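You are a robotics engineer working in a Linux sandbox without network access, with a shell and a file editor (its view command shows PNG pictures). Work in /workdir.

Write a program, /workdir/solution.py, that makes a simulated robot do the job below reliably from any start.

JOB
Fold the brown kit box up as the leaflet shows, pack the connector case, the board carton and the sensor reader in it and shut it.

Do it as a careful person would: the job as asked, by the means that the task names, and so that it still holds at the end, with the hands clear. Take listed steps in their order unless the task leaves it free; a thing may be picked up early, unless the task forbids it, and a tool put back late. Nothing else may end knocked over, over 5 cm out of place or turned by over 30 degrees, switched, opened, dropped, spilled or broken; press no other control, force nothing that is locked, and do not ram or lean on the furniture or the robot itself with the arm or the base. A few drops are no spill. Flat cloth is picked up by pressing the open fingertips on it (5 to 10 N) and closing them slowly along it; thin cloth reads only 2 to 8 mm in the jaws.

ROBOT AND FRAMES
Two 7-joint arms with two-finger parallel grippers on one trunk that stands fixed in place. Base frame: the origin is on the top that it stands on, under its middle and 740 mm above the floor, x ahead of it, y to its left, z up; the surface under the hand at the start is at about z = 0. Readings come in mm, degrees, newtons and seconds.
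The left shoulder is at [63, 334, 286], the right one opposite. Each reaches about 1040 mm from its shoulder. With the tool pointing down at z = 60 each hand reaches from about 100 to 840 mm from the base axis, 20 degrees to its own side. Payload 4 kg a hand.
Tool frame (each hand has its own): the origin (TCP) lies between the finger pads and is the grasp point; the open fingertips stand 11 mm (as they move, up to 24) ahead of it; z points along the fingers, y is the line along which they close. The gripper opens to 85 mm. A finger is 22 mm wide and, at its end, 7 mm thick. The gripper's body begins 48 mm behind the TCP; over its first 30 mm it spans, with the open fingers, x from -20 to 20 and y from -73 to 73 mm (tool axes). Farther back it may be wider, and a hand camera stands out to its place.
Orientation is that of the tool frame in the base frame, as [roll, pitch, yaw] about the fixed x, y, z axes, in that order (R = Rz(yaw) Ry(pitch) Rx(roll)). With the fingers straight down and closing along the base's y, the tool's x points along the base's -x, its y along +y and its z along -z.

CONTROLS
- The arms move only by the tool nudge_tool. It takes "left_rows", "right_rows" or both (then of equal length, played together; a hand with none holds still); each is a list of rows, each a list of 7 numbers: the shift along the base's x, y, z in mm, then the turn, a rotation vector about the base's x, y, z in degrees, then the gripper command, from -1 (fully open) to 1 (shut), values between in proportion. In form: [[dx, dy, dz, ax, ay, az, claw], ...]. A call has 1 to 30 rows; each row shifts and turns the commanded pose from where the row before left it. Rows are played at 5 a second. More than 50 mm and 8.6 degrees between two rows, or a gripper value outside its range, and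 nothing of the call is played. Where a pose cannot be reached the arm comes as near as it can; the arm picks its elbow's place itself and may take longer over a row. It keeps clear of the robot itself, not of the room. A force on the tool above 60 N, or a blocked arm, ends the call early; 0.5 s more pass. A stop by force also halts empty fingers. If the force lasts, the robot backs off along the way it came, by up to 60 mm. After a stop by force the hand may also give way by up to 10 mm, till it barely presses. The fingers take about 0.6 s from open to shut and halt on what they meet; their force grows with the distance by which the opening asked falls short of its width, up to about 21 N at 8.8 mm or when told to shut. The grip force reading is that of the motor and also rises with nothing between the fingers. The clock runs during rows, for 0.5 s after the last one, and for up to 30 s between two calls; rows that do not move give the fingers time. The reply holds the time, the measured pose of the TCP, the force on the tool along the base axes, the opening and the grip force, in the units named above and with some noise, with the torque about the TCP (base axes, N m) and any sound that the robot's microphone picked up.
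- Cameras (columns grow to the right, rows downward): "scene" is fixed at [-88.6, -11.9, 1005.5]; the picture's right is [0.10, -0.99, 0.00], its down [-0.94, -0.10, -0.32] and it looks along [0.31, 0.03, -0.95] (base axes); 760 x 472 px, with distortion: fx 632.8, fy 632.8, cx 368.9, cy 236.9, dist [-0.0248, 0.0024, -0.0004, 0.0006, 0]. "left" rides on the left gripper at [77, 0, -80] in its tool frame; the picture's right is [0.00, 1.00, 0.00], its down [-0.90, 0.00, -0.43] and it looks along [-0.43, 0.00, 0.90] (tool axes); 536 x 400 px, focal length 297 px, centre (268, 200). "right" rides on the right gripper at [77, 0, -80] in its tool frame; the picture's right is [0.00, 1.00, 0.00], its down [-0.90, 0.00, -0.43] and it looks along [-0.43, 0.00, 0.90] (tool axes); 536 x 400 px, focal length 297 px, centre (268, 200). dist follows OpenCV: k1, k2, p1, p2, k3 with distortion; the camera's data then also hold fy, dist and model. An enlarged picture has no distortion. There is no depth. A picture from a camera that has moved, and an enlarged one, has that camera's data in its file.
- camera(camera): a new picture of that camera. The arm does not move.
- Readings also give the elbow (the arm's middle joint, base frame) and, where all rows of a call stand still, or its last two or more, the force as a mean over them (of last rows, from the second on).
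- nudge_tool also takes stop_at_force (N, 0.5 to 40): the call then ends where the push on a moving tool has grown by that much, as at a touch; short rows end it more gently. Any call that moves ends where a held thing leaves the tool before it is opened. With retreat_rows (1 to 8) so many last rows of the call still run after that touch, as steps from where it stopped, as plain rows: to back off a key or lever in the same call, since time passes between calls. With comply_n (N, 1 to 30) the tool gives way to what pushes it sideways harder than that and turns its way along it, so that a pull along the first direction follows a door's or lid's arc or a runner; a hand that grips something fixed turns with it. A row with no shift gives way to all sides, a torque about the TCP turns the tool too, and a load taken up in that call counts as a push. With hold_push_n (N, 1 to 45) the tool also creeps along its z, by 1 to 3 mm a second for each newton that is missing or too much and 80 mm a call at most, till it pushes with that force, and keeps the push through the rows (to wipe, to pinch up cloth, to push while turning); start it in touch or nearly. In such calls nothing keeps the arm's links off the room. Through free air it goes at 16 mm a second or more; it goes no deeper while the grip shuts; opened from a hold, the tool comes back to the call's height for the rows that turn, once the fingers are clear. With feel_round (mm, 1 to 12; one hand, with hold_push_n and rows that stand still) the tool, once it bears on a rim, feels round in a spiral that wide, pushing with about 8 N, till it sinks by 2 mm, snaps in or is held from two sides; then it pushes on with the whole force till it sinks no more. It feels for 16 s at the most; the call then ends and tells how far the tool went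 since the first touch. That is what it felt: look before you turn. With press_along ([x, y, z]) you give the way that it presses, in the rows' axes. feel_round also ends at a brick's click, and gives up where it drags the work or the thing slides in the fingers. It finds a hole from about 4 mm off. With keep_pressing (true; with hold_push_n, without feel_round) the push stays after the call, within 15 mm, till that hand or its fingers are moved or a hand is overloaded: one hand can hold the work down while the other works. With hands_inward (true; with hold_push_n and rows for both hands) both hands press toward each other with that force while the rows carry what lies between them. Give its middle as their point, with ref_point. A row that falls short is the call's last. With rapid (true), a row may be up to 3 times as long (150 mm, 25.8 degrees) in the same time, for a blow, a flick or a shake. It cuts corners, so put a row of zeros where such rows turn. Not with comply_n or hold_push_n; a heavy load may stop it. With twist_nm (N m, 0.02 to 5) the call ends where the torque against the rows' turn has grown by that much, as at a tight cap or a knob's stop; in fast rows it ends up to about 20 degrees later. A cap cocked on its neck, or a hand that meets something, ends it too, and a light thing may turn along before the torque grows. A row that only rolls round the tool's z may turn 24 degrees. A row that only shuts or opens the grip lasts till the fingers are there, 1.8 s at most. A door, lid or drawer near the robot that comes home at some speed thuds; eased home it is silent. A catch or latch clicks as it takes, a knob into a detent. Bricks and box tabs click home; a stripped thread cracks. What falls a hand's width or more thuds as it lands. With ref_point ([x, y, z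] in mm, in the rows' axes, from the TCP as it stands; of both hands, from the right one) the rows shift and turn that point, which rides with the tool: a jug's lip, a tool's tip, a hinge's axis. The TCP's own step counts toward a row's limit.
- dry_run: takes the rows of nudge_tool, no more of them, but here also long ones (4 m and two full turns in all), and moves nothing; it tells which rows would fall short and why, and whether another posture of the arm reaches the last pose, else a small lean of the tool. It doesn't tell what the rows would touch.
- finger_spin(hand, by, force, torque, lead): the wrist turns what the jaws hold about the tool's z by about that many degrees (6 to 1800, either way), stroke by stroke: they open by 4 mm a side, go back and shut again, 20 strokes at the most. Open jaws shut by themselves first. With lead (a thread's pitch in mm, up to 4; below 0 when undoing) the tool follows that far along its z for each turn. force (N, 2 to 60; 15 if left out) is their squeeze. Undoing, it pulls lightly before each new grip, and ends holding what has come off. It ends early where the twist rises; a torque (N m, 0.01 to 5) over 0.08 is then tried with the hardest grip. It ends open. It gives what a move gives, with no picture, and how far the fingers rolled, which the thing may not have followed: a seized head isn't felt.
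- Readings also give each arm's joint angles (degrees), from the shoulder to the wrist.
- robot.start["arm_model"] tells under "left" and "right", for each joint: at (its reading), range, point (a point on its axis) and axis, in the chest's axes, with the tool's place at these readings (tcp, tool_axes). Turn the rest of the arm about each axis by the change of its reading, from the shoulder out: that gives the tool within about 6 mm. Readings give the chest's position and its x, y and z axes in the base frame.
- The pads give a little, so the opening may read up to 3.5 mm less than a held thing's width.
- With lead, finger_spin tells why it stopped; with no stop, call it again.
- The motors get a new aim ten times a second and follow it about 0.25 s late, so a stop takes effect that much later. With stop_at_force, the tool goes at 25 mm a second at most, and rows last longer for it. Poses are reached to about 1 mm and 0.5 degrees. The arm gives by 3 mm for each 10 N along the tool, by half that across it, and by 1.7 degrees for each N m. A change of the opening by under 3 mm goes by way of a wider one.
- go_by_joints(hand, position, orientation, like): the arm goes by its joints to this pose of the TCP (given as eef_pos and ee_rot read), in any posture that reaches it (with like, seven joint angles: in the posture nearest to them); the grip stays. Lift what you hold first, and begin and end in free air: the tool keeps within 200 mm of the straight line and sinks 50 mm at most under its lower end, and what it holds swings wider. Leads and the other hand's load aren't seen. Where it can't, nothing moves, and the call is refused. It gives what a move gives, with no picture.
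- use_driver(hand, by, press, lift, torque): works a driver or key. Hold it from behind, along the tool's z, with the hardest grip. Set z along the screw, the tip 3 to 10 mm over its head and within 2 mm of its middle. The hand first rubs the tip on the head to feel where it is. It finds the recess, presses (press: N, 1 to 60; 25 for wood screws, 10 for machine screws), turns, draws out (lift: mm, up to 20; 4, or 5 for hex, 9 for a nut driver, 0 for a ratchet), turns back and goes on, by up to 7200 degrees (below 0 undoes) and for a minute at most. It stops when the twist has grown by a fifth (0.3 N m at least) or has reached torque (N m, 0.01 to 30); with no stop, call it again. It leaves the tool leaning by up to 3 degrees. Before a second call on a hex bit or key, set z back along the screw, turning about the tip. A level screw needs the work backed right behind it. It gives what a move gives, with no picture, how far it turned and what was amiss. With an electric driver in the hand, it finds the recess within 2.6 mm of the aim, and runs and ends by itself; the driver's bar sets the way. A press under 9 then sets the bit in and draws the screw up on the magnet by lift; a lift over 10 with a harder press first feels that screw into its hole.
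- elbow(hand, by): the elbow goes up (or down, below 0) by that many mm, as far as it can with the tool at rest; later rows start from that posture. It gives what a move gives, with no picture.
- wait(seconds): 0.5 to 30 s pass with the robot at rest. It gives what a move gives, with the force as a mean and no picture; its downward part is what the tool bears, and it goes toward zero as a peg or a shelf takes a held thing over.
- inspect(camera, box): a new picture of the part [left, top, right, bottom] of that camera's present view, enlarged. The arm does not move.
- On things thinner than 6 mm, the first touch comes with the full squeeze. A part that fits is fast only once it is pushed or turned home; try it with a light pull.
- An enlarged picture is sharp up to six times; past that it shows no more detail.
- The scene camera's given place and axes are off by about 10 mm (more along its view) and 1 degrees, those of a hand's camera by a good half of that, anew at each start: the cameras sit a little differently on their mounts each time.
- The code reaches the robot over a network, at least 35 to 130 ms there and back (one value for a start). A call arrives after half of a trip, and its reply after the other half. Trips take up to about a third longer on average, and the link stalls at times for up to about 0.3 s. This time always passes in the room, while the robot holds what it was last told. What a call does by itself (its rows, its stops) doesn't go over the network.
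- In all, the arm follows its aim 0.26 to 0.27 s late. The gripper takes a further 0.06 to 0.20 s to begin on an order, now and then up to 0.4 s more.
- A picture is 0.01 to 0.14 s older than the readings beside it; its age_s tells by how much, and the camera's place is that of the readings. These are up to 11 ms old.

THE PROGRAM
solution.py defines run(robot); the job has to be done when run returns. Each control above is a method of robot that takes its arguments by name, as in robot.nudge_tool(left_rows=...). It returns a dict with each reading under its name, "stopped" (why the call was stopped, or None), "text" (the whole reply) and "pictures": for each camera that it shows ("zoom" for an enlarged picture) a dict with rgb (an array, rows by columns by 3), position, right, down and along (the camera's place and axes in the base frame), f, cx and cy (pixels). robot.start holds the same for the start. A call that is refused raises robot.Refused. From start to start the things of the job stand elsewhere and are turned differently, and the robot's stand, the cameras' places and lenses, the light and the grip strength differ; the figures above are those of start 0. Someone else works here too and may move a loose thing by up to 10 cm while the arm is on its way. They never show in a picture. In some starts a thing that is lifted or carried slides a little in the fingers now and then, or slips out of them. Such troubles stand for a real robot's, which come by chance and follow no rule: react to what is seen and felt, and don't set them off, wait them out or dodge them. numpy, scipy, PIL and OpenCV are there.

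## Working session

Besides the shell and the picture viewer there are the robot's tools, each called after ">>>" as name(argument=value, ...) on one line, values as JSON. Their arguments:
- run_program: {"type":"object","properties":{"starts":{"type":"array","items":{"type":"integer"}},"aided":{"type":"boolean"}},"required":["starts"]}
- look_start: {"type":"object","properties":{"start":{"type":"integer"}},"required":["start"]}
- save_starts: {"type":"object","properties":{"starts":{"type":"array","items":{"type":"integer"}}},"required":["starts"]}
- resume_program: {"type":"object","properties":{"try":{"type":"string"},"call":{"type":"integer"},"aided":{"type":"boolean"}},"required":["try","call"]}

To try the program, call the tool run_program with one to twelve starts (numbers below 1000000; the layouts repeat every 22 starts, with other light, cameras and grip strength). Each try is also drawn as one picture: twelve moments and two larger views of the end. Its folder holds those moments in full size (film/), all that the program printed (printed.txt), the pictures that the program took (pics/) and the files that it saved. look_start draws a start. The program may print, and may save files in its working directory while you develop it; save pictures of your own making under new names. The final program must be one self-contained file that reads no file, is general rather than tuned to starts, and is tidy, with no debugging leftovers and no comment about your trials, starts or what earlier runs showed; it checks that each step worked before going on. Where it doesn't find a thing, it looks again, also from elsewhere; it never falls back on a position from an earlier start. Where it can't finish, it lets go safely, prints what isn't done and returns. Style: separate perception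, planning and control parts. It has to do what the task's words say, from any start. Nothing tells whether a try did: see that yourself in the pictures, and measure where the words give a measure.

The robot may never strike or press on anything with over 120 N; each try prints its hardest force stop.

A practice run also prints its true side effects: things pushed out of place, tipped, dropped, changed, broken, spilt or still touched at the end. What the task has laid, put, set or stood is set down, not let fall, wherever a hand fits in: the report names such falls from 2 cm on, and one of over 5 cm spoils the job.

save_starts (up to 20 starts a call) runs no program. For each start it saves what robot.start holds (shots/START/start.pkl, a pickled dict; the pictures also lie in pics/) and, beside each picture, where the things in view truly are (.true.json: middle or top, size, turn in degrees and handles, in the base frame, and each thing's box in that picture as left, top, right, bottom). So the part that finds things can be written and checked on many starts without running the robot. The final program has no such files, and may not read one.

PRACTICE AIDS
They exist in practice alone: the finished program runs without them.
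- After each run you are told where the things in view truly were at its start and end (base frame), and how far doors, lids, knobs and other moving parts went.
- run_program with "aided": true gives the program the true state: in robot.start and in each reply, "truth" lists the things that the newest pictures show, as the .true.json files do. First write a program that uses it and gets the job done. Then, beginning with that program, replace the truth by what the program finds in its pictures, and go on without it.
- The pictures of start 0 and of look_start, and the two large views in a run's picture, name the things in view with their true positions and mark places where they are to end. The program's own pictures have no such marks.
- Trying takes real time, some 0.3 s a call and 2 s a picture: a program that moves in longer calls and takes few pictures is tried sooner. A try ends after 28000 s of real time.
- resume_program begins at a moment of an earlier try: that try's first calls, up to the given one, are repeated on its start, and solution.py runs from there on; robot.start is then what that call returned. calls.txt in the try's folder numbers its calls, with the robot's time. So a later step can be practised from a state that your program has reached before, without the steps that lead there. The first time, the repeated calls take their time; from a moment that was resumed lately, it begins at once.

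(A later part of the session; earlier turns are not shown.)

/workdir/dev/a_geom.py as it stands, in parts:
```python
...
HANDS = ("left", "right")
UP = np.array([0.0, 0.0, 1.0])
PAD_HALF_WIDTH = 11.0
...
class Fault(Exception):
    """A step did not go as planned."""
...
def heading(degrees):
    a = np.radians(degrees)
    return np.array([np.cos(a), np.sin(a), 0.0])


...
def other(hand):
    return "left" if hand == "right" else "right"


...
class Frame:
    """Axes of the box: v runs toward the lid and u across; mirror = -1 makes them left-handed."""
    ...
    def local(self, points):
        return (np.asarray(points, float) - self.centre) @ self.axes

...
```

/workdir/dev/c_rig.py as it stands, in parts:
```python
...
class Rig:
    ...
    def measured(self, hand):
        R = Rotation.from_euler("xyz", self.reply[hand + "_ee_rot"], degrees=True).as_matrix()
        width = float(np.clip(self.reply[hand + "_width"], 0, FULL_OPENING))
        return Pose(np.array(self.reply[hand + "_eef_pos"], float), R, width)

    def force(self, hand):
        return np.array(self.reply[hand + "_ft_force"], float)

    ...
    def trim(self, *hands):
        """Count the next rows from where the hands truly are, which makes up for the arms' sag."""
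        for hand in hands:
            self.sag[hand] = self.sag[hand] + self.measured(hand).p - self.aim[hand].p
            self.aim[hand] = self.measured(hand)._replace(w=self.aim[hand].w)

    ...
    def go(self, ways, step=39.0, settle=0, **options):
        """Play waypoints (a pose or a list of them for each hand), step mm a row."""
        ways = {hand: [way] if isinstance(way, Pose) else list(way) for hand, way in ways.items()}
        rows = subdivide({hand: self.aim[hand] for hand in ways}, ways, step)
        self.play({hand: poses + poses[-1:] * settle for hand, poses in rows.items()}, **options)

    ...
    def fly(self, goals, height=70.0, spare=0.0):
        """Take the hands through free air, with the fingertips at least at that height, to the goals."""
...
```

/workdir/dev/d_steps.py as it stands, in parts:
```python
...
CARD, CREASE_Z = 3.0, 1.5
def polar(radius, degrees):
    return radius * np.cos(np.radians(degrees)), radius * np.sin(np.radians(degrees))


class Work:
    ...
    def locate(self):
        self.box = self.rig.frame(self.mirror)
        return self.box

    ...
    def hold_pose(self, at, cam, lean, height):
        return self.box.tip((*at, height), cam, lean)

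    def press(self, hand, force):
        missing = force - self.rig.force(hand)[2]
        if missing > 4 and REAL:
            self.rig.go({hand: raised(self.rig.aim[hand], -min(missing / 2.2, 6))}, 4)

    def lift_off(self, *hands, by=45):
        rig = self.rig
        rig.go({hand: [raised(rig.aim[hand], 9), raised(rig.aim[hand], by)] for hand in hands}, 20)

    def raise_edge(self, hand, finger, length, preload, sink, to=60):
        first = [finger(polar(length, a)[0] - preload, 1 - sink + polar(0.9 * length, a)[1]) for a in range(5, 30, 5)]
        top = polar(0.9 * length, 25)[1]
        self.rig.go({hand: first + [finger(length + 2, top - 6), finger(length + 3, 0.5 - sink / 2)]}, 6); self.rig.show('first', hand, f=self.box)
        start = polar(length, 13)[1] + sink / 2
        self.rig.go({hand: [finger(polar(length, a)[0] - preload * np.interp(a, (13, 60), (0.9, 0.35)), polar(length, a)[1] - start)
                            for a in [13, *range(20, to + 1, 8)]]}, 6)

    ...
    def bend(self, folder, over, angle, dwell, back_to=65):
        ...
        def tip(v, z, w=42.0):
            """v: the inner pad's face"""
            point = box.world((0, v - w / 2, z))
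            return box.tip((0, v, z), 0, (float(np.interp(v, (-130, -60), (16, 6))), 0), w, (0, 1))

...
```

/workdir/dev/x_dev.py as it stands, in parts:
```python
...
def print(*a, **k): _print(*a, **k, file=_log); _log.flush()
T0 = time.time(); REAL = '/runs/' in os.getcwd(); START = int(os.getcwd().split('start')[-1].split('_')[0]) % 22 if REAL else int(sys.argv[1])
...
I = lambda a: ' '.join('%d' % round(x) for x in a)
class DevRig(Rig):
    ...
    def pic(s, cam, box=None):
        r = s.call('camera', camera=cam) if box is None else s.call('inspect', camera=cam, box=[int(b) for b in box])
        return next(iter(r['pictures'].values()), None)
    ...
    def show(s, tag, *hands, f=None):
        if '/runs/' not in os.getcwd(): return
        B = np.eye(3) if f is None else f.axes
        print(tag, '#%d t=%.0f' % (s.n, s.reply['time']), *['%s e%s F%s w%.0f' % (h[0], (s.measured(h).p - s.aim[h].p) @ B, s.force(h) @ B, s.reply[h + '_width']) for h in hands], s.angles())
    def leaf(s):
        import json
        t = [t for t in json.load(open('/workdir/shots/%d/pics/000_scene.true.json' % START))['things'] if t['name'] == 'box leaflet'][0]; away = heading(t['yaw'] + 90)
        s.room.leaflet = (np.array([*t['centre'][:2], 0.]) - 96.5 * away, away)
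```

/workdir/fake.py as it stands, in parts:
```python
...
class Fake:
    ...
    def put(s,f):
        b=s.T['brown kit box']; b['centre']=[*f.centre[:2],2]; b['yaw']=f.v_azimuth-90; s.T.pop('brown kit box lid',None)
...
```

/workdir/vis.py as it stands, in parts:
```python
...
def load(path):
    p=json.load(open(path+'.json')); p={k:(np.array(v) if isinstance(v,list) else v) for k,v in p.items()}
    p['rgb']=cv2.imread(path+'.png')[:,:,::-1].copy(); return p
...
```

```bash
cd /workdir; cat dev/d_steps.py dev/e5.py; cat fake.py; cat search.py; cat s_lid.py; cat last.sh mk.sh
```

```text
BASE_U, BASE_V, SIDE_V = 76.5, 56.6, 53.3
CARD, CREASE_Z = 3.0, 1.5


def polar(radius, degrees):
    return radius * np.cos(np.radians(degrees)), radius * np.sin(np.radians(degrees))


class Work:
    def __init__(self, rig, mirror):
        self.rig, self.mirror = rig, mirror
        self.front, self.lid = ("right", "left") if mirror > 0 else ("left", "right")

    def locate(self):
        self.box = self.rig.frame(self.mirror)
        return self.box

    def clamp_carry(self, goal):
        rig, box = self.rig, self.locate()
        grips = {self.front: (1, 0, (0, 0)), self.lid: (-1, 0, (0, -14))}

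        def poses(frame, reach, height):
            found = {}
            for hand, (s, cam, _) in grips.items():
                point = (s * (102 + PAD_HALF_WIDTH + reach), 157, height)
                lean = rig.arms[hand].ease(frame.world(point)) @ frame.axes[:2, :2]
                found[hand] = frame.tip(point, cam, (s * min(s * lean[0], 2), lean[1]))
            return found
        rig.room.lamp = 500; rig.fly(poses(box, 8, 40), 110); rig.room.lamp = LAMP_DISTANCE
        rig.go(poses(box, 8, 8))
        rig.go(poses(box, 8, 0.5), 3, 1); rig.show('down', *HANDS, f=box)
        rig.go(poses(box, -4, 0.5), 3, 1); rig.show('clamp', *HANDS, f=box)
        path = []
        foot, away = rig.room.leaflet
        for t in np.linspace(0, 1, 11)[1:]:
            frame = Frame(box.centre + t * (goal.centre - box.centre), box.v_azimuth + t * wrap(goal.v_azimuth - box.v_azimuth), self.mirror)
            over = ((frame.world([[55, 228.5, 0], [-55, 228.5, 0], [125, 170, 0], [-125, 170, 0]]) - foot) @ away).max() + 10
            path.append(poses(Frame(frame.centre - max(over, 0) * away, frame.v_azimuth, self.mirror), -4, 1.0))
        rig.go({hand: [p[hand] for p in path] for hand in HANDS}, 15, 1); rig.show('carried', *HANDS, f=goal)
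        rig.go(poses(goal, 6, 1.0), 4)
        rig.go(poses(goal, 8, 50))

    def hold_pose(self, at, cam, lean, height):
        return self.box.tip((*at, height), cam, lean)

    def press(self, hand, force):
        missing = force - self.rig.force(hand)[2]
        if missing > 4 and REAL:
            self.rig.go({hand: raised(self.rig.aim[hand], -min(missing / 2.2, 6))}, 4)

    def lift_off(self, *hands, by=45):
        rig = self.rig
        rig.go({hand: [raised(rig.aim[hand], 9), raised(rig.aim[hand], by)] for hand in hands}, 20)

    def raise_edge(self, hand, finger, length, preload, sink, to=60):
        first = [finger(polar(length, a)[0] - preload, 1 - sink + polar(0.9 * length, a)[1]) for a in range(5, 30, 5)]
        top = polar(0.9 * length, 25)[1]
        self.rig.go({hand: first + [finger(length + 2, top - 6), finger(length + 3, 0.5 - sink / 2)]}, 6); self.rig.show('first', hand, f=self.box)
        start = polar(length, 13)[1] + sink / 2
        self.rig.go({hand: [finger(polar(length, a)[0] - preload * np.interp(a, (13, 60), (0.9, 0.35)), polar(length, a)[1] - start)
                            for a in [13, *range(20, to + 1, 8)]]}, 6)

    def fold(self, folder, out, crease, length, cam, lean, along, hold, preload, sink, along2=None, lift_to=60, relax=0.05):
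        """Lift a flat panel by its edge and bend it over; out: azimuth from crease to edge."""
        rig, box, holder = self.rig, self.locate(), other(folder)
        n, e = heading(out), heading(out + 90)

        def finger(reach, height, along=along):
            return box.tip(n * (crease + reach + PAD_HALF_WIDTH) + e * along + UP * height, cam, lean)
        rig.fly({holder: self.hold_pose(*hold, 50), folder: finger(length + 7, 50)})
        rig.go({holder: self.hold_pose(*hold, 9), folder: finger(length + 7, 6)}, 20)
        rig.trim(*HANDS)
        rig.go({holder: self.hold_pose(*hold, -10), folder: finger(length + 7, -min(sink, 2))}, 5, 1); rig.show('down', holder, folder, f=box)
        self.press(holder, 28)
        rig.go({folder: finger(length - preload, -sink)}, 4, 1); rig.show('edge', holder, folder, f=box)
        if REAL and -rig.force(folder) @ box.axes @ n > -preload * 0.6: raise Fault('no edge')
        self.raise_edge(folder, finger, length, preload, sink); rig.show('lifted', folder, f=box)
        if REAL and -rig.force(folder) @ box.axes @ n > -0.8: raise Fault('slipped')
        radius = 0.76 * length
        along2 = along if along2 is None else along2

        def over(a):
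            reach, height = polar(radius, a)
            return finger(reach + CREASE_Z * np.sin(np.radians(a)), height + CREASE_Z * (1 - np.cos(np.radians(a))),
                          np.interp(a, (60, 100), (along, along2)))
        return finger, over

    def bend(self, folder, over, angle, dwell, back_to=65):
        rig = self.rig
        rig.go({folder: [over(a) for a in np.linspace(70, angle, 7)]}, 6); rig.show('over', folder, f=self.box)
        target = rig.aim[folder].p[2]
        for _ in range(3):
            high = rig.measured(folder).p[2] - target
            if high < 1 or rig.force(folder)[2] > 35: break
            rig.go({folder: raised(rig.aim[folder], -min(1.3 * high, 7))}, 4); rig.show('over', folder, f=self.box)
        rig.go({folder: [rig.aim[folder]] * dwell + [over(a) for a in np.linspace(angle, back_to, 6)[1:]]}, 12)
        self.lift_off(*HANDS); rig.show('rest')

    def side(self, s):
        rig = self.rig; rig.tag = 'side%d' % s
        if s > 0:
            _, over = self.fold(self.front, 0, BASE_U, 39, 180, (2, 0), -20, ((-40, 20), 180, (-6, 12)), 9.5, 3, along2=-40)
        else:
            _, over = self.fold(self.front, 180, BASE_U, 39, 0, (0, 0), 32, ((40, 10), 0, (14, 12)), 6.5, 1, along2=42)
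        self.bend(self.front, over, 164, 5)

    def ear(self, hand, s, t, cam, bias, hold, angle=155):
        rig, box, holder = self.rig, self.locate(), other(hand); rig.tag = 'ear%d%d' % (s, t)
        R = tool_axes(cam)

        def finger(a, height=5.0, off=0.0):
            along = np.array([-s * np.sin(np.radians(a)), t * np.cos(np.radians(a)), 0])
            normal = np.array([s * np.cos(np.radians(a)), t * np.sin(np.radians(a)), 0])
            support = PAD_HALF_WIDTH * abs(normal @ R[:, 0]) + PAD_THICKNESS * abs(normal @ R[:, 1])
            lean = np.interp(a, (-10, 15), (0, 7)) * normal[:2] + bias * along[:2]
            return box.tip(np.array([s * 78, t * SIDE_V, height]) + np.interp(a, (0, 90), (35, 31)) * along + (CREASE_Z + support + off) * normal, cam, lean)
        if hold:
            rig.fly({holder: self.hold_pose(*hold, 50), hand: finger(-35, 55, 9)}, 58)
            rig.go({holder: self.hold_pose(*hold, 9), hand: finger(-35, 20, 9)})
            rig.go({holder: self.hold_pose(*hold, -7), hand: finger(-35, 5, 9)}, 5)
        else:
            rig.fly({hand: finger(-35, 55, 9)}, 58)
            rig.go({hand: finger(-35, 5, 9)}, 25)
        rig.trim(hand)
        rig.go({hand: [finger(a) for a in np.linspace(-35, 70, 9)]}, 9); rig.show('ear', hand, f=box)
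        rig.go({hand: [finger(a) for a in np.linspace(70, angle, 8)[1:]]}, 8, 3, stop_at_force=15); rig.show('ear', hand, f=box)
        rig.go({hand: [finger(angle - 25), finger(95), finger(65), finger(65, 58)]}, 18); rig.show('rest')

    def ears(self):
        self.ear(self.front, 1, -1, -45, 0, ((0, 120), 135, (8, 8)))
        self.lift_off(self.lid)
        self.ear(self.lid, -1, -1, -135, 0, ((50, -120), -45, (15, 0)))
        self.ear(self.lid, -1, 1, -25, -8, None)
        self.ear(self.lid, 1, 1, 45, 0, None)

    def stand(self, hand, s, cam):
        rig, box = self.rig, self.box; rig.tag = 'stand'

        def finger(u, height):
            return box.tip((s * u, 25, height), cam, (0, 0))
        rig.fly({hand: finger(104, 58)}, 58)
        rig.go({hand: [finger(104, 33), finger(97, 33)]}, 20); rig.trim(hand)
        rig.go({hand: finger(77 + 12.4, 33)}, 4); rig.show('stand', hand, f=box)
        rig.go({hand: [finger(100, 33), finger(100, 58)]}, 20); rig.show('rest')

    def front_wall(self):
        rig, box, hand, holder = self.rig, self.locate(), self.front, self.lid
        rig.tag = 'front'
        hold = ((-3, 20), 90, (10, 31))

        def finger(a, off, z=0.0):
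            reach, height = polar(68, a)
            return box.tip((71.2 + PAD_HALF_WIDTH + off, -BASE_V - reach, height + z), 0)
        if rig.force(holder)[2] < 15:
            rig.fly({holder: self.hold_pose(*hold, 50), hand: finger(0, 8, 50)}, spare=50)
            rig.go({holder: self.hold_pose(*hold, 9), hand: finger(0, 8, 6)}, 20, 1)
            rig.trim(*HANDS)
        else:
            rig.go({hand: [raised(rig.aim[hand], 20), finger(0, 8, 20), finger(0, 8, 6)]}, 30, 1); rig.trim(hand)
        rig.go({holder: self.hold_pose(*hold, -10), hand: finger(0, 6, -1)}, 5, 1); rig.show('down', holder, hand, f=box)
        rig.press(holder, 28)
        rig.go({hand: finger(0, -5, -1)}, 4, 1); rig.show('edge', hand, f=box)
        rig.go({hand: [finger(a, -5, -1) for a in range(5, 45, 5)]}, 8); rig.show('first', hand, f=box)
        rig.go({hand: [finger(a, -5, -1) for a in range(50, 90, 10)]}, 8); rig.show('second', hand, f=box)
        rig.go({hand: [finger(70, -4), finger(60, 10)]}, 15); rig.show('set', hand, f=box)

    def roll(self):
        rig, box, hand, holder = self.rig, self.locate(), self.front, self.lid
        rig.tag = 'roll'

        def tip(v, z, w=42.0):
            """v: the inner pad's face"""
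            point = box.world((0, v - w / 2, z))
            return box.tip((0, v, z), 0, (float(np.interp(v, (-130, -60), (16, 6))), 0), w, (0, 1))

        def wall(a):
            reach, height = polar(68, a)
            return tip(-BASE_V - reach - 8, height)

        def roof(a, radius=32.0):
            reach, height = polar(radius, a)
            return tip(-BASE_V + reach - 8 * np.sin(np.radians(a)), 41 + height + 1.5)

        def inner(a):
            reach, height = polar(26, a)
            v = -BASE_V + 7 + reach - 1.5 * np.sin(np.radians(a))
            return tip(v, 41 + height + 1.5 * np.cos(np.radians(a)), v + BASE_V + 1.5 + np.interp(a, (-90, -58, -40, 0), (0, 2, 6, 7)))
        rig.go({hand: [raised(rig.aim[hand], 20), tip(-BASE_V - 88, 80), tip(-BASE_V - 88, 28)]}, 25); rig.trim(hand)
        rig.go({hand: [wall(a) for a in (30, 45, 60, 75, 90)]}, 10); rig.show('wall', holder, hand, f=box)
        rig.go({hand: [roof(a, 33) for a in range(75, -1, -15)]}, 6); rig.show('roof', hand, f=box)
        rig.go({hand: [tip(-24.5, 30, 39), tip(-24.5, 7, 39)]}, 5, 1); rig.show('down', hand, f=box)
        rig.go({hand: [box.tip((0, -59 + max(w, 11) / 2, 7), 0, (6, 0), w) for w in (32, 26, 21, 16, 11, 6, 0)]}, 4, 2); rig.show('squeeze', hand, f=box)
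        for z in (4, 1, -2, -5):
            rig.go({hand: box.tip((0, -53.5, z), 0, (6, 0), 0)}, 3, 1); rig.show('seat %d' % z, hand, f=box)
        rig.go({hand: box.tip((0, -53.5, 3), 0, (6, 0), 0)}, 3, 1); rig.show('seat', hand, f=box)
        rig.go({hand: box.tip((0, -53.5, 4), 0, (6, 0), 26)}, 5, 3); rig.show('open', hand, f=box)
        self.lift_off(*HANDS, by=70); rig.show('rest')
        rig.call('wait', seconds=5); rig.pic('left'); rig.show('later')

def run(robot):
    g = DevRig(robot); g.leaf(); w = Work(g, 1)
    goal = Frame((232, -30 if REAL else float(os.environ.get("Y", -30))), 90, 1)
    if REAL: g.room.lamp = 490
    if not REAL:
        g.tag = 'carry'; w.clamp_carry(goal); g.show('moved'); robot.put(goal)
    g.pic('scene')
    try:
        print('----')
        if not REAL: w.side(1); w.side(-1); w.ears(); w.locate(); w.stand('left', 1, 45); w.stand('left', -1, -45); w.lift_off('right')
        HIDE.update(['lbe','rbe']); w.front_wall()
        w.roll(); g.pic("left")
    except Fault as e:
        import traceback; print('FAULT', e, [(f.name, f.lineno) for f in traceback.extract_tb(e.__traceback__)][1:4], {h: I(g.aim[h].p) for h in HANDS})
    print('real', time.time() - T0)
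"""kinematic dry run: python3 fake.py START [func]"""
import sys,pickle,json,numpy as np
from scipy.spatial.transform import Rotation
G={}; exec(compile(open('/workdir/solution.py').read(),'solution.py','exec'),G)
class Fake:
    class Refused(Exception): pass
    def __init__(s,n):
        st=pickle.load(open(f'/workdir/shots/{n}/start.pkl','rb')); s.T={}
        for c in('scene','left','right'):
            for t in json.load(open(f'/workdir/shots/{n}/pics/000_{c}.true.json'))['things']: s.T[t['name']]=t
        s.arms={h:G['Arm'](st['arm_model'][h],np.array(st['chest position'])) for h in G['HANDS']}
        s.q={h:np.array(st[h+'_joint angles']) for h in s.arms}; s.t=0; s.fake=True
        s.cmd={h:G['Pose'](*s.arms[h].forward(s.q[h])[:2],85.) for h in s.arms}
        s.start=dict(st,truth=list(s.T.values()))
    def reply(s):
        r={'time':s.t,'stopped':None,'text':'','pictures':{},'truth':list(s.T.values())}
        for h,c in s.cmd.items():
            r.update({h+'_eef_pos':c.p,h+'_ee_rot':Rotation.from_matrix(c.R).as_euler('xyz',degrees=True),h+'_width':c.w,h+'_ft_force':[0,0,0],h+'_joint angles':s.q[h]})
        return r
    def nudge_tool(s,left_rows=None,right_rows=None,**k):
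        for h,rows in(('left',left_rows),('right',right_rows)):
            for r in rows or []:
                assert np.linalg.norm(r[:3])<=50 and np.linalg.norm(r[3:6])<=8.6
                c=s.cmd[h]; s.cmd[h]=G['Pose'](c.p+r[:3],G['turn'](r[3:6])@c.R,(1-r[6])*42.5)
                q=s.arms[h].follow(s.q[h],s.cmd[h],40)
                if q is not None: s.q[h]=q
        s.t+=0.65+0.2*len(left_rows or right_rows); return s.reply()
    def go_by_joints(s,hand,position,orientation,like):
        s.q[hand]=np.array(like); s.cmd[hand]=G['Pose'](np.array(position),Rotation.from_euler('xyz',orientation,degrees=True).as_matrix(),s.cmd[hand].w); s.t+=3; return s.reply()
    def camera(s,**k): return s.reply()
    inspect=wait=camera
    def put(s,f):
        b=s.T['brown kit box']; b['centre']=[*f.centre[:2],2]; b['yaw']=f.v_azimuth-90; s.T.pop('brown kit box lid',None)
if __name__=='__main__':
    r=Fake(int(sys.argv[1])); G[sys.argv[2] if len(sys.argv)>2 else 'run'](r); print('sim time',round(r.t))
"""offline helpers for choosing hand placements"""
import sys,pickle,json,numpy as np,itertools
sys.argv=sys.argv[:1]+['6']+sys.argv[1:]
exec(open('/workdir/dev/a_geom.py').read()); exec(open('/workdir/dev/b_arm.py').read()); exec(open('/workdir/dev/c_rig.py').read())
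st=pickle.load(open('/workdir/shots/6/start.pkl','rb'))
arms={h:Arm(st['arm_model'][h],np.array(st['chest position'])) for h in HANDS}
room=Room(); room.leaflet=(np.array([384.,0,0]),heading(0))
def track(hand,poses,spare=0):
    arm=arms[hand]; q=arm.posture(poses[0],spare)
    if q is None: return None
    rows=subdivide({hand:poses[0]},{hand:poses},30)[hand]; B=[]; sl=cl=1e9
    for p in rows:
        q=arm.follow(q,p,20)
        if q is None: return None
        b=arm.spheres(q,p.w); B.append(b); sl=min(sl,arm.slack(q)); cl=min(cl,own_clearance(arms,room,hand,b))
    return sl,cl,B,q
def apart(A,B): return min(gap(a,b) for a in A for b in B)
exec(open('/workdir/search.py').read())
import os
def polar(r,a): return r*np.cos(np.radians(a)), r*np.sin(np.radians(a))
def holders(box,hand,pts,cams,leans):
    out=[]
    for p,cam,l in itertools.product(pts,cams,leans):
        T=track(hand,[box.tip((*p,50),cam,l),box.tip((*p,0),cam,l)],20)
        if T and T[0]>6 and T[1]>10: out.append((p,cam,l,T))
    return out
def folds(box,hand,out,crease,alongs,leans):
    n,e=heading(out),heading(out+90); res=[]
    for al,cam,l in itertools.product(alongs,(out,out+180),leans):
        f=lambda r,h: box.tip(n*(crease+r+11)+e*al+UP*h,cam,l*e[:2])
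        T=track(hand,[f(37,50),f(37,0),f(22,0),f(0,23),f(-22,10)],20)
        if T and T[0]>5 and T[1]>5: res.append((al,wrap(cam),l,T))
    return res
def best(name,E,H):
    res=[(min(apart(e[3][2][-3:],h[3][2][-1:]),40,e[3][1]+10,3*e[3][0],3*h[3][0])-.15*abs(e[2])-.15*np.linalg.norm(h[2]),e,h) for e in E for h in H]; res.sort(key=lambda r:-r[0])
    print(name); seen=set()
    for d,e,h in res:
        k=(e[1],h[1])
        if k not in seen and len(seen)<3: seen.add(k); print('   fold',e[:3],'%.0f %.0f'%e[3][:2],'hold',h[:3],'%.0f %.0f'%h[3][:2],'apart %.0f'%apart(e[3][2][-3:],h[3][2][-1:]))
for X,Y in ((240,-75),):
    box=Frame((X,Y),90,1); print(X,Y)
    best('far L',folds(box,'left',0,72,(160,),(0,8)),holders(box,'right',[(-45,140),(-45,115)],(180,-135,90,0),[(0,0),(-8,-8),(0,-10),(-8,0)]))
    best('far R',folds(box,'right',0,72,(150,),(0,-8)),holders(box,'left',[(-45,160),(-45,185)],(180,135,-90,0),[(0,0),(-8,-8),(0,8),(-8,0)]))
    best('near R',folds(box,'right',180,72,(-160,),(0,-8,8)),holders(box,'left',[(45,160),(45,185)],(0,45,-45),[(0,0),(8,0),(12,8),(15,0)]))
    best('near L',folds(box,'left',180,72,(-160,),(0,-8,8)),holders(box,'right',[(45,140),(45,115)],(0,45,-45),[(0,0),(8,0),(12,-8),(15,0)]))
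    best('flap L',folds(box,'left',90,198.7,(0,-20),(0,-8)),holders(box,'right',[(0,110),(-30,110),(30,110)],(-90,0,180,-135,-45),[(0,-10),(0,-20),(0,0)]))
#!/bin/bash
cd /workdir; d=$(ls -d runs/* | tail -1); echo $d; cut -c1-${2:-200} $d/log.txt; ls $d/pics/*.png >/dev/null 2>&1 && python3 mont.py ${1:-3} 480 $(ls $d/pics/*.png | tail -n +2 | tail -6); date
#!/bin/bash
cd /workdir/dev; cat "$@" > ../solution.py; python3 -c "import ast;ast.parse(open('/workdir/solution.py').read())"
```

```bash
cd /workdir; ls runs/042_start6 runs/042_start6/film runs/042_start6/pics; tail -15 runs/042_start6/calls.txt | cut -c1-200; cat runs/042_start6/log.txt | cut -c1-200
```

```text
runs/042_start6:
calls.txt
film
film.png
log.txt
pics
printed.txt
solution.py

runs/042_start6/film:
00_220s.png
01_220s.png
02_222s.png
03_222s.png
04_235s.png
05_235s.png
06_254s.png
07_254s.png
08_270s.png
09_270s.png
10_270s.png
11_270s.png

runs/042_start6/pics:
120_scene.json
120_scene.png
144_left.json
144_left.png
145_left.json
145_left.png
97 237.0 s nudge_tool
98 239.9 s nudge_tool
99 243.0 s nudge_tool
100 245.5 s nudge_tool
101 253.5 s nudge_tool
102 254.6 s nudge_tool
103 255.7 s nudge_tool
104 257.3 s nudge_tool
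105 258.4 s nudge_tool
106 259.9 s nudge_tool
107 262.1 s nudge_tool
108 263.9 s nudge_tool
109 269.5 s wait
110 269.7 s camera
111 269.9 s camera
----
down #3 t=225 l e[-0.2 -0.2 11. ] F[-1.9 -1.6 28.8] w0 r e[0.3 0.  1. ] F[-0.3 -0.5  3. ] w0 lfe=84 ls=88 rfe=83 rs=88 | 235 -33 1 y1 t0
edge #5 t=229 r e[ 5.7 -0.1  1.2] F[ 9.3 -3.4  4.1] w0 lfe=84 ls=88 rfe=83 rs=88 | 235 -33 1 y1 t0
first #6 t=231 r e[ 4.1  0.3 -0.8] F[ 7.1 -2.1  0.3] w0 fw=36 iw=3 lfe=84 ls=88 rfe=83 rs=88 wt=5 | 234 -33 1 y0 t0
second #7 t=233 r e[ 3.8  0.3 -0.1] F[ 6.9 -1.8  0.2] w0 fw=76 iw=3 lfe=88 ls=87 rfe=88 rs=86 wt=5 | 234 -33 1 y0 t0
set #8 t=234 r e[1.3 1.1 0.7] F[-0.4  0.   0.7] w0 fw=35 lfe=85 ls=87 rfe=83 rs=86 | 234 -33 1 y0 t0
wall #10 t=240 l e[-0.7  0.2 11. ] F[-3.3 -0.3 27. ] w0 r e[-0.3  1.1  0.9] F[ 0.6 -1.8  1.6] w42 fw=91 iw=5 lfe=90 ls=86 rfe=90 rs=84 wt=6 | 234 -33 1 y0 t0
roof #11 t=243 r e[-0.3  1.3  0.9] F[-0.7 -0.3  3.9] w43 fw=91 iw=13 lfe=93 ls=87 rfe=95 rs=86 wt=73 | 234 -33 1 y0 t0
down #12 t=246 r e[0.4 2.7 2.2] F[-0.3  1.8  2.7] w40 fw=90 iw=45 lfe=91 ls=90 rfe=92 rs=91 wt=97 | 234 -33 1 y0 t0
squeeze #13 t=254 r e[ 0.1  0.2 -0.5] F[ 4.7 -1.6 -0.9] w9 fw=90 iw=109 lfe=90 ls=90 rfe=90 rs=90 wt=71 | 234 -33 1 y0 t0
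seat 4 #14 t=255 r e[0.1 0.2 2.5] F[ 0.5 -1.8  8.1] w9 fw=90 iw=109 lfe=90 ls=90 rfe=90 rs=90 wt=71 | 234 -33 1 y0 t0
seat 1 #15 t=256 r e[0.1 0.2 5.3] F[ 2.  -4.9 16.8] w9 fw=90 iw=108 lfe=90 ls=90 rfe=90 rs=90 wt=73 | 234 -33 1 y0 t0
seat -2 #16 t=257 r e[-0.1  0.4  6. ] F[ 1.3 -5.2 22.4] w9 fw=90 iw=101 lfe=90 ls=90 rfe=90 rs=90 wt=80 | 234 -33 1 y0 t0
  #17 ['heard: click, click']
seat -5 #17 t=258 r e[-0.1  0.4  9. ] F[ 1.5 -4.6 26.9] w9 fw=90 iw=100 lfe=90 ls=90 rfe=90 rs=90 wt=80 | 234 -33 1 y0 t0
seat #18 t=260 r e[-0.1  0.5  0.9] F[ 4.1 -2.1  3. ] w9 fw=90 iw=100 lfe=90 ls=90 rfe=90 rs=90 wt=80 | 234 -33 1 y0 t0
open #19 t=262 r e[-1.   1.2 -0.4] F[-0.4 -1.2 -0.9] w26 fw=89 iw=99 lfe=90 ls=90 rfe=90 rs=90 wt=80 | 234 -33 1 y0 t0
rest #20 t=264 fw=89 iw=99 lfe=90 ls=90 rfe=90 rs=90 wt=80 | 234 -33 2 y0 t0
later #22 t=270 fw=89 iw=99 lfe=90 ls=90 rfe=90 rs=90 wt=80 | 234 -33 2 y0 t0
real 58.892239809036255
```

View /workdir/start0/pics/000_scene.png

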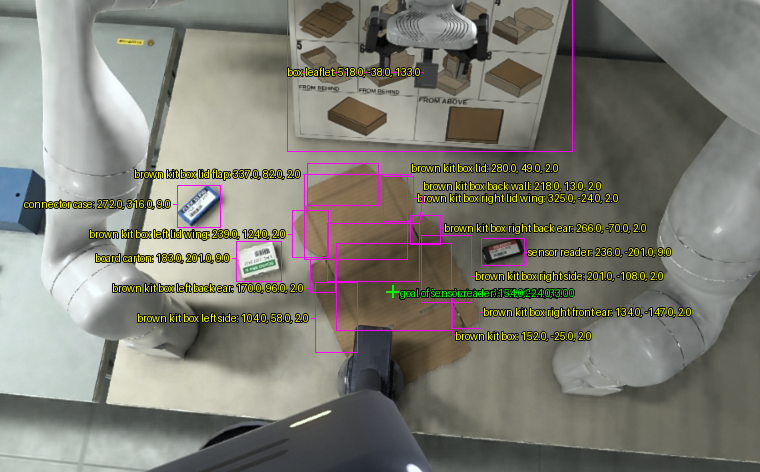

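```bash
cd /workdir; cat runs/031_start6/log.txt | cut -c1-190; python3 - <<'E'
import json
for t in json.load(open('shots/6/pics/000_scene.true.json'))['things']:
    print({k:v for k,v in t.items() if k not in('box',)})
E
```

```text
----
down #7 t=47 l e[ 0.6  0.4 10.8] F[ 1.4  6.1 29.8] w0 r e[-0.  -0.8  1.9] F[-2.2 -0.5  5.2] w0  | 233 -31 2 y0 t0
edge #8 t=49 l e[ 0.5  0.4 10.8] F[ 2.   5.8 29.7] w0 r e[ 8.7 -0.7  2.7] F[ 9.2 -1.9  4.1] w0  | 233 -31 2 y0 t0
first #9 t=53 r e[0.2 0.3 0.7] F[1.1 0.7 1.9] w0 rs=5 | 233 -31 1 y0 t0
lifted #10 t=55 r e[ 2.  -0.5  0. ] F[4.1 0.  1.6] w0 rs=62 | 232 -31 1 y0 t0
over #11 t=59 r e[4.4 0.  7.7] F[ 5.7 -3.9 17.4] w0 rbe=-16 rfe=-16 rs=143 | 232 -31 1 y0 t0
over #12 t=60 r e[ 3.2  0.4 11.8] F[ 3.7 -4.5 25.6] w0 rbe=-36 rfe=-36 rs=150 | 232 -31 1 y0 t0
over #13 t=61 r e[ 0.5  0.7 13. ] F[-0.3 -3.9 31. ] w0 rbe=-78 rfe=-73 rs=160 | 232 -31 1 y0 t0
rest #15 t=66 rbe=-39 rfe=-38 rs=88 | 232 -31 2 y0 t0
down #22 t=94 l e[ 0.3 -0.5 11.2] F[-2.   4.8 24.7] w0 r e[ 0.  -0.4  1.1] F[ 0.  -0.8  1.2] w0 rbe=-39 rfe=-38 rs=88 | 232 -31 2 y0 t0
edge #23 t=96 l e[ 0.8 -0.6 10.9] F[-1.6  4.7 24.6] w0 r e[-4.9 -1.1  0.8] F[-13.2  -0.3   1.5] w0 rbe=-39 rfe=-38 rs=88 | 233 -32 2 y0 t0
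first #24 t=99 r e[-0.1 -0.   0.5] F[ 0.1 -1.3  0. ] w0 ls=4 rbe=-39 rfe=-38 rs=88 | 234 -33 1 y1 t0
lifted #25 t=101 r e[-6.3 -1.4  2.6] F[-12.3  -0.1   6.6] w0 ls=47 rbe=-39 rfe=-38 rs=88 | 235 -34 1 y1 t0
over #26 t=105 r e[-3.   0.7  7.7] F[-4.1 -0.8 18. ] w0 lbe=-15 lfe=-15 ls=143 rbe=-39 rfe=-37 rs=88 | 235 -34 1 y1 t0
over #27 t=106 r e[-1.1  0.7 11.7] F[-3.2 -3.3 27.7] w0 lbe=-37 lfe=-37 ls=150 rbe=-39 rfe=-37 rs=88 | 235 -34 1 y1 t0
over #28 t=107 r e[ 0.6  1.3 12.9] F[ 0.2 -4.7 31.9] w0 lbe=-78 lfe=-75 ls=161 rbe=-39 rfe=-37 rs=88 | 235 -34 1 y1 t0
rest #30 t=111 lbe=-40 lfe=-38 ls=88 rbe=-39 rfe=-37 rs=88 | 235 -34 2 y1 t0
  !ear-1-1 #36 clear 22 slack 3 | r 92 31 14 142 24 16 -102 right-post row0 23 13
ear #36 t=120 r e[ 0.2  0.5 -1.1] F[-0.5 -1.2 -0.6] w0 lbe=-40 lfe=34 ls=88 rbe=-39 | 235 -34 2 y1 t0
  !ear-1-1 #37 clear 42 slack 4 | r 46 34 -18 129 13 25 -72 l-r row11 15 9
  #37 ['stopped in row 12 (left hand): the force on the tool passed its limit at 60 N (the readings are from after the stop)']
FAULT stopped in row 12 (left hand): the force on the tool passed its limit at 60 N (the readings are from after the stop); the commanded pose is now the measured one [('ears', 633), ('ear',
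real 171.010324716568
{'name': 'brown kit box', 'centre': [146.0, 22.0, 2.0], 'size': [153.0, 113.0, 3.0], 'yaw': -80.0, 'tilt': 0, 'foot_top_z': [0.0, 3.0]}
{'name': 'connector case', 'centre': [3.0, 176.0, 9.0], 'size': [32.0, 70.0, 17.0], 'yaw': -16.0, 'tilt': 0, 'foot_top_z': [0.0, 17.0]}
{'name': 'brown kit box inside', 'top': [147.0, 22.0, 3.0], 'size': [126.0, 76.0], 'yaw': -80.0}
{'name': 'board carton', 'centre': [238.0, 309.0, 9.0], 'size': [48.0, 62.0, 17.0], 'yaw': 127.0, 'tilt': 0, 'foot_top_z': [0.0, 17.0]}
{'name': 'sensor reader', 'centre': [267.0, -304.0, 9.0], 'size': [28.0, 66.0, 17.0], 'yaw': -68.0, 'tilt': 0, 'foot_top_z': [0.0, 17.0]}
{'name': 'box leaflet', 'centre': [483.0, -78.0, 133.0], 'size': [420.0, 193.0, 265.0], 'yaw': -97.0, 'tilt': 0, 'foot_top_z': [0.0, 265.0]}
{'name': 'brown kit box right lid wing', 'centre': [308.0, -38.0, 2.0], 'handles': [[318.0, -46.0, 2.0]], 'moves': 'turns', 'axis': [-0.99, -0.17, 0.0], 'pivot': [303.0, -25.0, 2.0], 'now': 0.0, 'shut_open': [90.0, 0.0]}
{'name': 'brown kit box lid flap', 'centre': [357.0, 57.0, 2.0], 'handles': [[364.0, 59.0, 2.0]], 'moves': 'turns', 'axis': [0.17, -0.99, 0.0], 'pivot': [342.0, 55.0, 2.0], 'now': 0.0, 'shut_open': [90.0, 0.0]}
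{'name': 'brown kit box lid', 'centre': [291.0, 46.0, 2.0], 'moves': 'turns', 'axis': [0.17, -0.99, 0.0], 'pivot': [240.0, 38.0, 2.0], 'now': -0.0, 'shut_open': [90.0, 0.0]}
{'name': 'brown kit box right back ear', 'centre': [236.0, -60.0, 2.0], 'handles': [[251.0, -53.0, 2.0]], 'moves': 'turns', 'axis': [0.17, -0.99, 0.0], 'pivot': [214.0, -65.0, 2.0], 'now': 0.0, 'shut_open': [90.0, 0.0]}
{'name': 'brown kit box back wall', 'centre': [221.0, 35.0, 2.0], 'moves': 'turns', 'axis': [0.17, -0.99, 0.0], 'pivot': [202.0, 31.0, 2.0], 'now': -0.0, 'shut_open': [90.0, 0.0]}
{'name': 'brown kit box left lid wing', 'centre': [279.0, 132.0, 2.0], 'handles': [[286.0, 142.0, 2.0]], 'moves': 'turns', 'axis': [0.99, 0.17, 0.0], 'pivot': [279.0, 117.0, 2.0], 'now': 0.0, 'shut_open': [90.0, 0.0]}
{'name': 'brown kit box right side', 'centre': [162.0, -73.0, 2.0], 'moves': 'turns', 'axis': [-0.99, -0.17, 0.0], 'pivot': [158.0, -54.0, 2.0], 'now': 0.0, 'shut_open': [90.0, 0.0]}
{'name': 'hub hood', 'centre': [245.0, 725.0, 40.0], 'size': [276.0, 94.0, 81.0], 'yaw': -90.0, 'tilt': 0, 'foot_top_z': [0.0, 81.0]}
{'name': 'brown kit box left back ear', 'centre': [204.0, 129.0, 2.0], 'handles': [[222.0, 124.0, 2.0]], 'moves': 'turns', 'axis': [0.17, -0.99, 0.0], 'pivot': [182.0, 126.0, 2.0], 'now': 0.0, 'shut_open': [90.0, 0.0]}
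```

```bash
cd /workdir; cat > dev/d2_lid.py <<'E'

Flap = namedtuple("Flap", "out crease length hinge")  # azimuth from crease to edge, crease's place, sizes


class Lid(Work):
    def along(self, hand, direction):
        return float(self.box.local(self.rig.measured(hand).p) @ direction)

    def crease(self, folder, flap, along, cam, lean, hold, angle, dwell=3):
        """Lift a flat panel by its edge and bend it over."""
        rig, box, holder = self.rig, self.locate(), other(folder)
        n, e, length = heading(flap.out), heading(flap.out + 90), flap.length
        shift = 0.0

        def finger(reach, height):
            return box.tip(n * (flap.crease + shift + reach + PAD_HALF_WIDTH) + e * along + UP * height, cam, lean)
        rig.fly({holder: self.hold_pose(*hold, 50), folder: finger(length + 7, 50)})
        rig.go({holder: self.hold_pose(*hold, 9), folder: finger(length + 7, 6)}, 20, 1)
        rig.trim(*HANDS)
        rig.go({holder: self.hold_pose(*hold, -10), folder: finger(length + 7, -1)}, 5, 1); rig.show('down', holder, folder, f=box)
        rig.press(holder, 30)
        push, reach, sink = 3.6 * flap.hinge / length, length - 4, 1.5
        for _ in range(4):
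            rig.go({folder: finger(reach, -sink)}, 4, 1); rig.show('edge', holder, folder, f=box)
            missing = push + rig.force(folder) @ box.axes @ n
            if missing < 1.5 or not REAL: break
            reach -= np.clip(missing / 1.8, 1, 4)
            sink += max(0.0, rig.measured(folder).p[2] - finger(reach, 0).p[2])
        preload = (rig.measured(folder).p - rig.aim[folder].p) @ box.axes @ n
        shift = reach + preload - length + 0.5
        if not REAL: shift, preload = 0, 6
        print('shift %.1f preload %.1f sink %.1f' % (shift, preload, sink))
        self.raise_edge(folder, finger, length, preload, sink); rig.show('lifted', folder, f=box)
        if REAL and -rig.force(folder) @ box.axes @ n > -0.8: raise Fault('slipped')

        def over(a):
            reach, height = polar(0.76 * length, a)
            return finger(reach + CREASE_Z * np.sin(np.radians(a)), height + CREASE_Z * (1 - np.cos(np.radians(a))))
        self.bend(folder, over, angle, dwell)

    def lid_flaps(self):
        self.rig.tag = 'farwing'; self.crease(self.lid, Flap(0, 72, 30, 92), 160, 180, (0, 8), ((-45, 115), 0, (-8, -8)), 162)
        self.rig.tag = 'flap'; self.crease(self.lid, Flap(90, 198.7, 29.8, 132), -20, 90, (8, 0), ((-30, 110), -45, (0, -10)), 168)
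        self.rig.tag = 'nearwing'; self.crease(self.lid, Flap(180, 72, 30, 92), -160, 180, (0, 8), ((45, 140), -45, (15, 0)), 162)

    def drag(self, goal):
        rig, box, hand = self.rig, self.locate(), self.front
        self.lift_off(self.lid, by=60)
        rig.go({hand: goal.tip((0, -53.5, 4), 0, (6, 0), 0)}, 12, 1); rig.show('dragged', hand)
        rig.go({hand: goal.tip((0, -53.5, 4), 0, (6, 0), 26)}, 5, 2)
        self.lift_off(hand, by=60)
E
cat > dev/e7.py <<'E'

def run(robot):
    g = DevRig(robot); g.leaf(); w = Lid(g, 1)
    goal = Frame((240, -75), 90, 1)
    g.room.lamp = 490
    try:
        if not REAL:
            robot.put(goal); g.pic('scene'); w.locate()
            g.fly({'right': goal.tip((0, -53.5, 60), 0, (6, 0), 0), 'left': w.hold_pose((-3, 60), 90, (10, 31), 60)})
        else:
            g.aim['right'] = g.aim['right']._replace(w=0.0); g.pic('scene')
            w.drag(goal)
        HIDE.update(['lbe','rbe','lfe','rfe','ls','rs','fw','wt']); g.pic('scene')
        w.lid_flaps(); g.pic('left')
    except Fault as e:
        import traceback; print('FAULT', e, [(f.name, f.lineno) for f in traceback.extract_tb(e.__traceback__)][1:4], {h: I(g.aim[h].p) for h in HANDS})
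    print('real', time.time() - T0)
E
./mk.sh a_geom.py b_arm.py c_rig.py x_dev.py d_steps.py d2_lid.py e7.py; python3 fake.py 6
```

```text
  swing  r 243 -128 94 | 42 21 -1 132 -7 32 -37 | dq 0 dt 3.0
  swing  l 241 -3 94 | 3 38 -47 134 -35 6 -95 | dq 0 dt 3.0
  swing farwing l 360 88 94 | 31 26 -3 120 -11 29 155 | dq 0 dt 3.0
  swing farwing r 192 37 94 | 78 25 5 125 10 21 -83 | dq 0 dt 3.0
shift 0.0 preload 6.0 sink 1.5
  swing flap r 210 31 94 | 61 25 -3 123 -8 23 -102 | dq 0 dt 3.0
  swing flap l 330 230 120 | 20 16 0 131 0 34 160 | dq 0 dt 3.0
  swing flap l 263 172 94 | 31 21 -1 132 -7 34 -117 | dq 0 dt 3.0
shift 0.0 preload 6.0 sink 1.5
  swing nearwing r 270 -140 120 | 42 15 0 131 0 33 -87 | dq 0 dt 3.0
  swing nearwing l 120 88 94 | 70 14 -3 146 -7 13 114 | dq 0 dt 3.0
  swing nearwing r 291 65 94 | 50 40 -3 92 -12 57 -90 | dq 0 dt 3.0
  !nearwing #37 clear 54 slack -3 | r 50 42 -3 93 -12 55 -89 | l 69 18 -4 148 -9 7 115 left-post row0 8 6
  !nearwing #38 clear 45 slack -5 | r 50 46 -3 94 -12 49 -88 | l 68 30 -7 150 -9 -8 115 left-post row2 9 6
  !nearwing #39 clear 45 slack -6 | r 49 48 -4 95 -13 47 -88 | l 67 32 -7 151 -9 -10 115 left-post row0 9 6
  !nearwing #41 clear 48 slack -5 | l 65 32 -7 150 -7 -10 117 left-post row0 9 6
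shift 0.0 preload 6.0 sink 1.5
  !nearwing #42 clear 48 slack -5 | l 66 32 -7 150 -8 -10 116 left-post row8 9 6
  !nearwing #43 clear 50 slack -5 | l 61 27 -7 148 -5 -2 118 left-post row0 3 6
  !nearwing #44 clear 35 slack -3 | l 53 29 -8 146 -1 -2 122 l-r row12 2 2
  !nearwing #45 clear 35 slack -3 | l 61 26 -7 148 -5 -1 118 l-r row0 2 2
  !nearwing #46 clear 57 slack -2 | l 60 15 -7 145 -5 13 118 | r 50 44 -3 94 -12 53 -89 right-leaf/lamp row0
real 3.157473087310791
sim time 89
```

```bash
cd /workdir; sed -i 's/-160, 180, (0, 8)/-160, 180, (0, -8)/' dev/d2_lid.py; ./mk.sh a_geom.py b_arm.py c_rig.py x_dev.py d_steps.py d2_lid.py e7.py; python3 fake.py 6 | grep -v swing
```

```text
shift 0.0 preload 6.0 sink 1.5
shift 0.0 preload 6.0 sink 1.5
shift 0.0 preload 6.0 sink 1.5
real 2.7140281200408936
sim time 89
```

>>> resume_program(try="042_start6", call=106, aided=true)

```text
start 6: the program ran to its end; ended at 392 s after 58 calls; force stops 0; side effects: none; picture: runs/043_start6/film.png
truly, at the start (base frame, mm): brown kit box middle [146.0, 22.0, 2.0], turned -80.0 degrees; connector case middle [3.0, 176.0, 9.0], turned -16.0 degrees; brown kit box inside top [147.0, 22.0, 3.0], turned -80.0 degrees; board carton middle [238.0, 309.0, 9.0], turned 127.0 degrees; sensor reader middle [267.0, -304.0, 9.0], turned -68.0 degrees; box leaflet middle [483.0, -78.0, 133.0], turned -97.0 degrees; brown kit box right lid wing middle [308.0, -38.0, 2.0], turned to 0.0 degrees (shut 90.0, open 0.0); brown kit box lid flap middle [357.0, 57.0, 2.0], turned to 0.0 degrees (shut 90.0, open 0.0); brown kit box lid middle [291.0, 46.0, 2.0], turned to -0.0 degrees (shut 90.0, open 0.0); brown kit box right back ear middle [236.0, -60.0, 2.0],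 turned to 0.0 degrees (shut 90.0, open 0.0); brown kit box back wall middle [221.0, 35.0, 2.0], turned to -0.0 degrees (shut 90.0, open 0.0); brown kit box left lid wing middle [279.0, 132.0, 2.0], turned to 0.0 degrees (shut 90.0, open 0.0); brown kit box right side middle [162.0, -73.0, 2.0], turned to 0.0 degrees (shut 90.0, open 0.0); hub hood middle [245.0, 725.0, 40.0], turned -90.0 degrees; brown kit box left back ear middle [204.0, 129.0, 2.0], turned to 0.0 degrees (shut 90.0, open 0.0)
truly, at the end (base frame, mm): brown kit box middle [237.0, -75.0, 2.0], turned -4.0 degrees; connector case middle [3.0, 176.0, 9.0], turned -16.0 degrees; brown kit box inside top [237.0, -73.0, 3.0], turned -4.0 degrees; board carton middle [238.0, 309.0, 9.0], turned 127.0 degrees; sensor reader middle [267.0, -304.0, 9.0], turned -68.0 degrees; brown kit box right lid wing middle [320.0, 69.0, 16.0], turned to 86.2 degrees (shut 90.0, open 0.0); brown kit box lid middle [247.0, 72.0, 2.0], turned to 0.2 degrees (shut 90.0, open 0.0); brown kit box left lid wing middle [174.0, 79.0, 15.0], turned to 82.9 degrees (shut 90.0, open 0.0); brown kit box lid flap middle [251.0, 123.0, 17.0], turned to 88.6 degrees (shut 90.0, open 0.0); brown kit box right back ear middle [295.0, -22.0, 21.0], turned to 81.6 degrees (shut 90.0, open 0.0); brown kit box back wall middle [242.0, 1.0, 2.0], turned to -0.2 degrees (shut 90.0, open 0.0); brown kit box left back ear middle [187.0, -15.0, 21.0], turned to 81.6 degrees (shut 90.0, open 0.0); brown kit box right side middle [313.0, -80.0, 21.0], turned to 89.9 degrees (shut 90.0, open 0.0); brown kit box left side middle [161.0, -70.0, 21.0], turned to 89.8 degrees (shut 90.0, open 0.0); brown kit box inner wall middle [234.0, -125.0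, 22.0], turned to 98.8 degrees (shut 90.0, open 0.0); brown kit box wall top middle [233.0, -129.0, 41.0], turned to 80.0 degrees (shut 90.0, open 0.0)
truly, parts that move: brown kit box right lid wing turns from 90 (shut) to 0 (open) degrees: 0 at the start, 0 to 86.2 on the way, 86.2 at the end; brown kit box lid flap turns from 90 (shut) to 0 (open) degrees: 0 at the start, -0.1 to 166.7 on the way, 88.6 at the end; brown kit box lid turns from 90 (shut) to 0 (open) degrees: -0 at the start, -0 to 0.3 on the way, 0.2 at the end; brown kit box right back ear turns from 90 (shut) to 0 (open) degrees: 0 at the start, 0 to 81.7 on the way, 81.6 at the end; brown kit box back wall turns from 90 (shut) to 0 (open) degrees: -0 at the start, -0.2 to 0.5 on the way, -0.2 at the end; brown kit box left lid wing turns from 90 (shut) to 0 (open) degrees: 0 at the start, 0 to 157.3 on the way, 82.9 at the end; brown kit box right side turns from 90 (shut) to 0 (open) degrees: 0 at the start, 0 to 90.8 on the way, 89.9 at the end; brown kit box left back ear turns from 90 (shut) to 0 (open) degrees: 0 at the start, 0 to 81.7 on the way, 81.6 at the end
```

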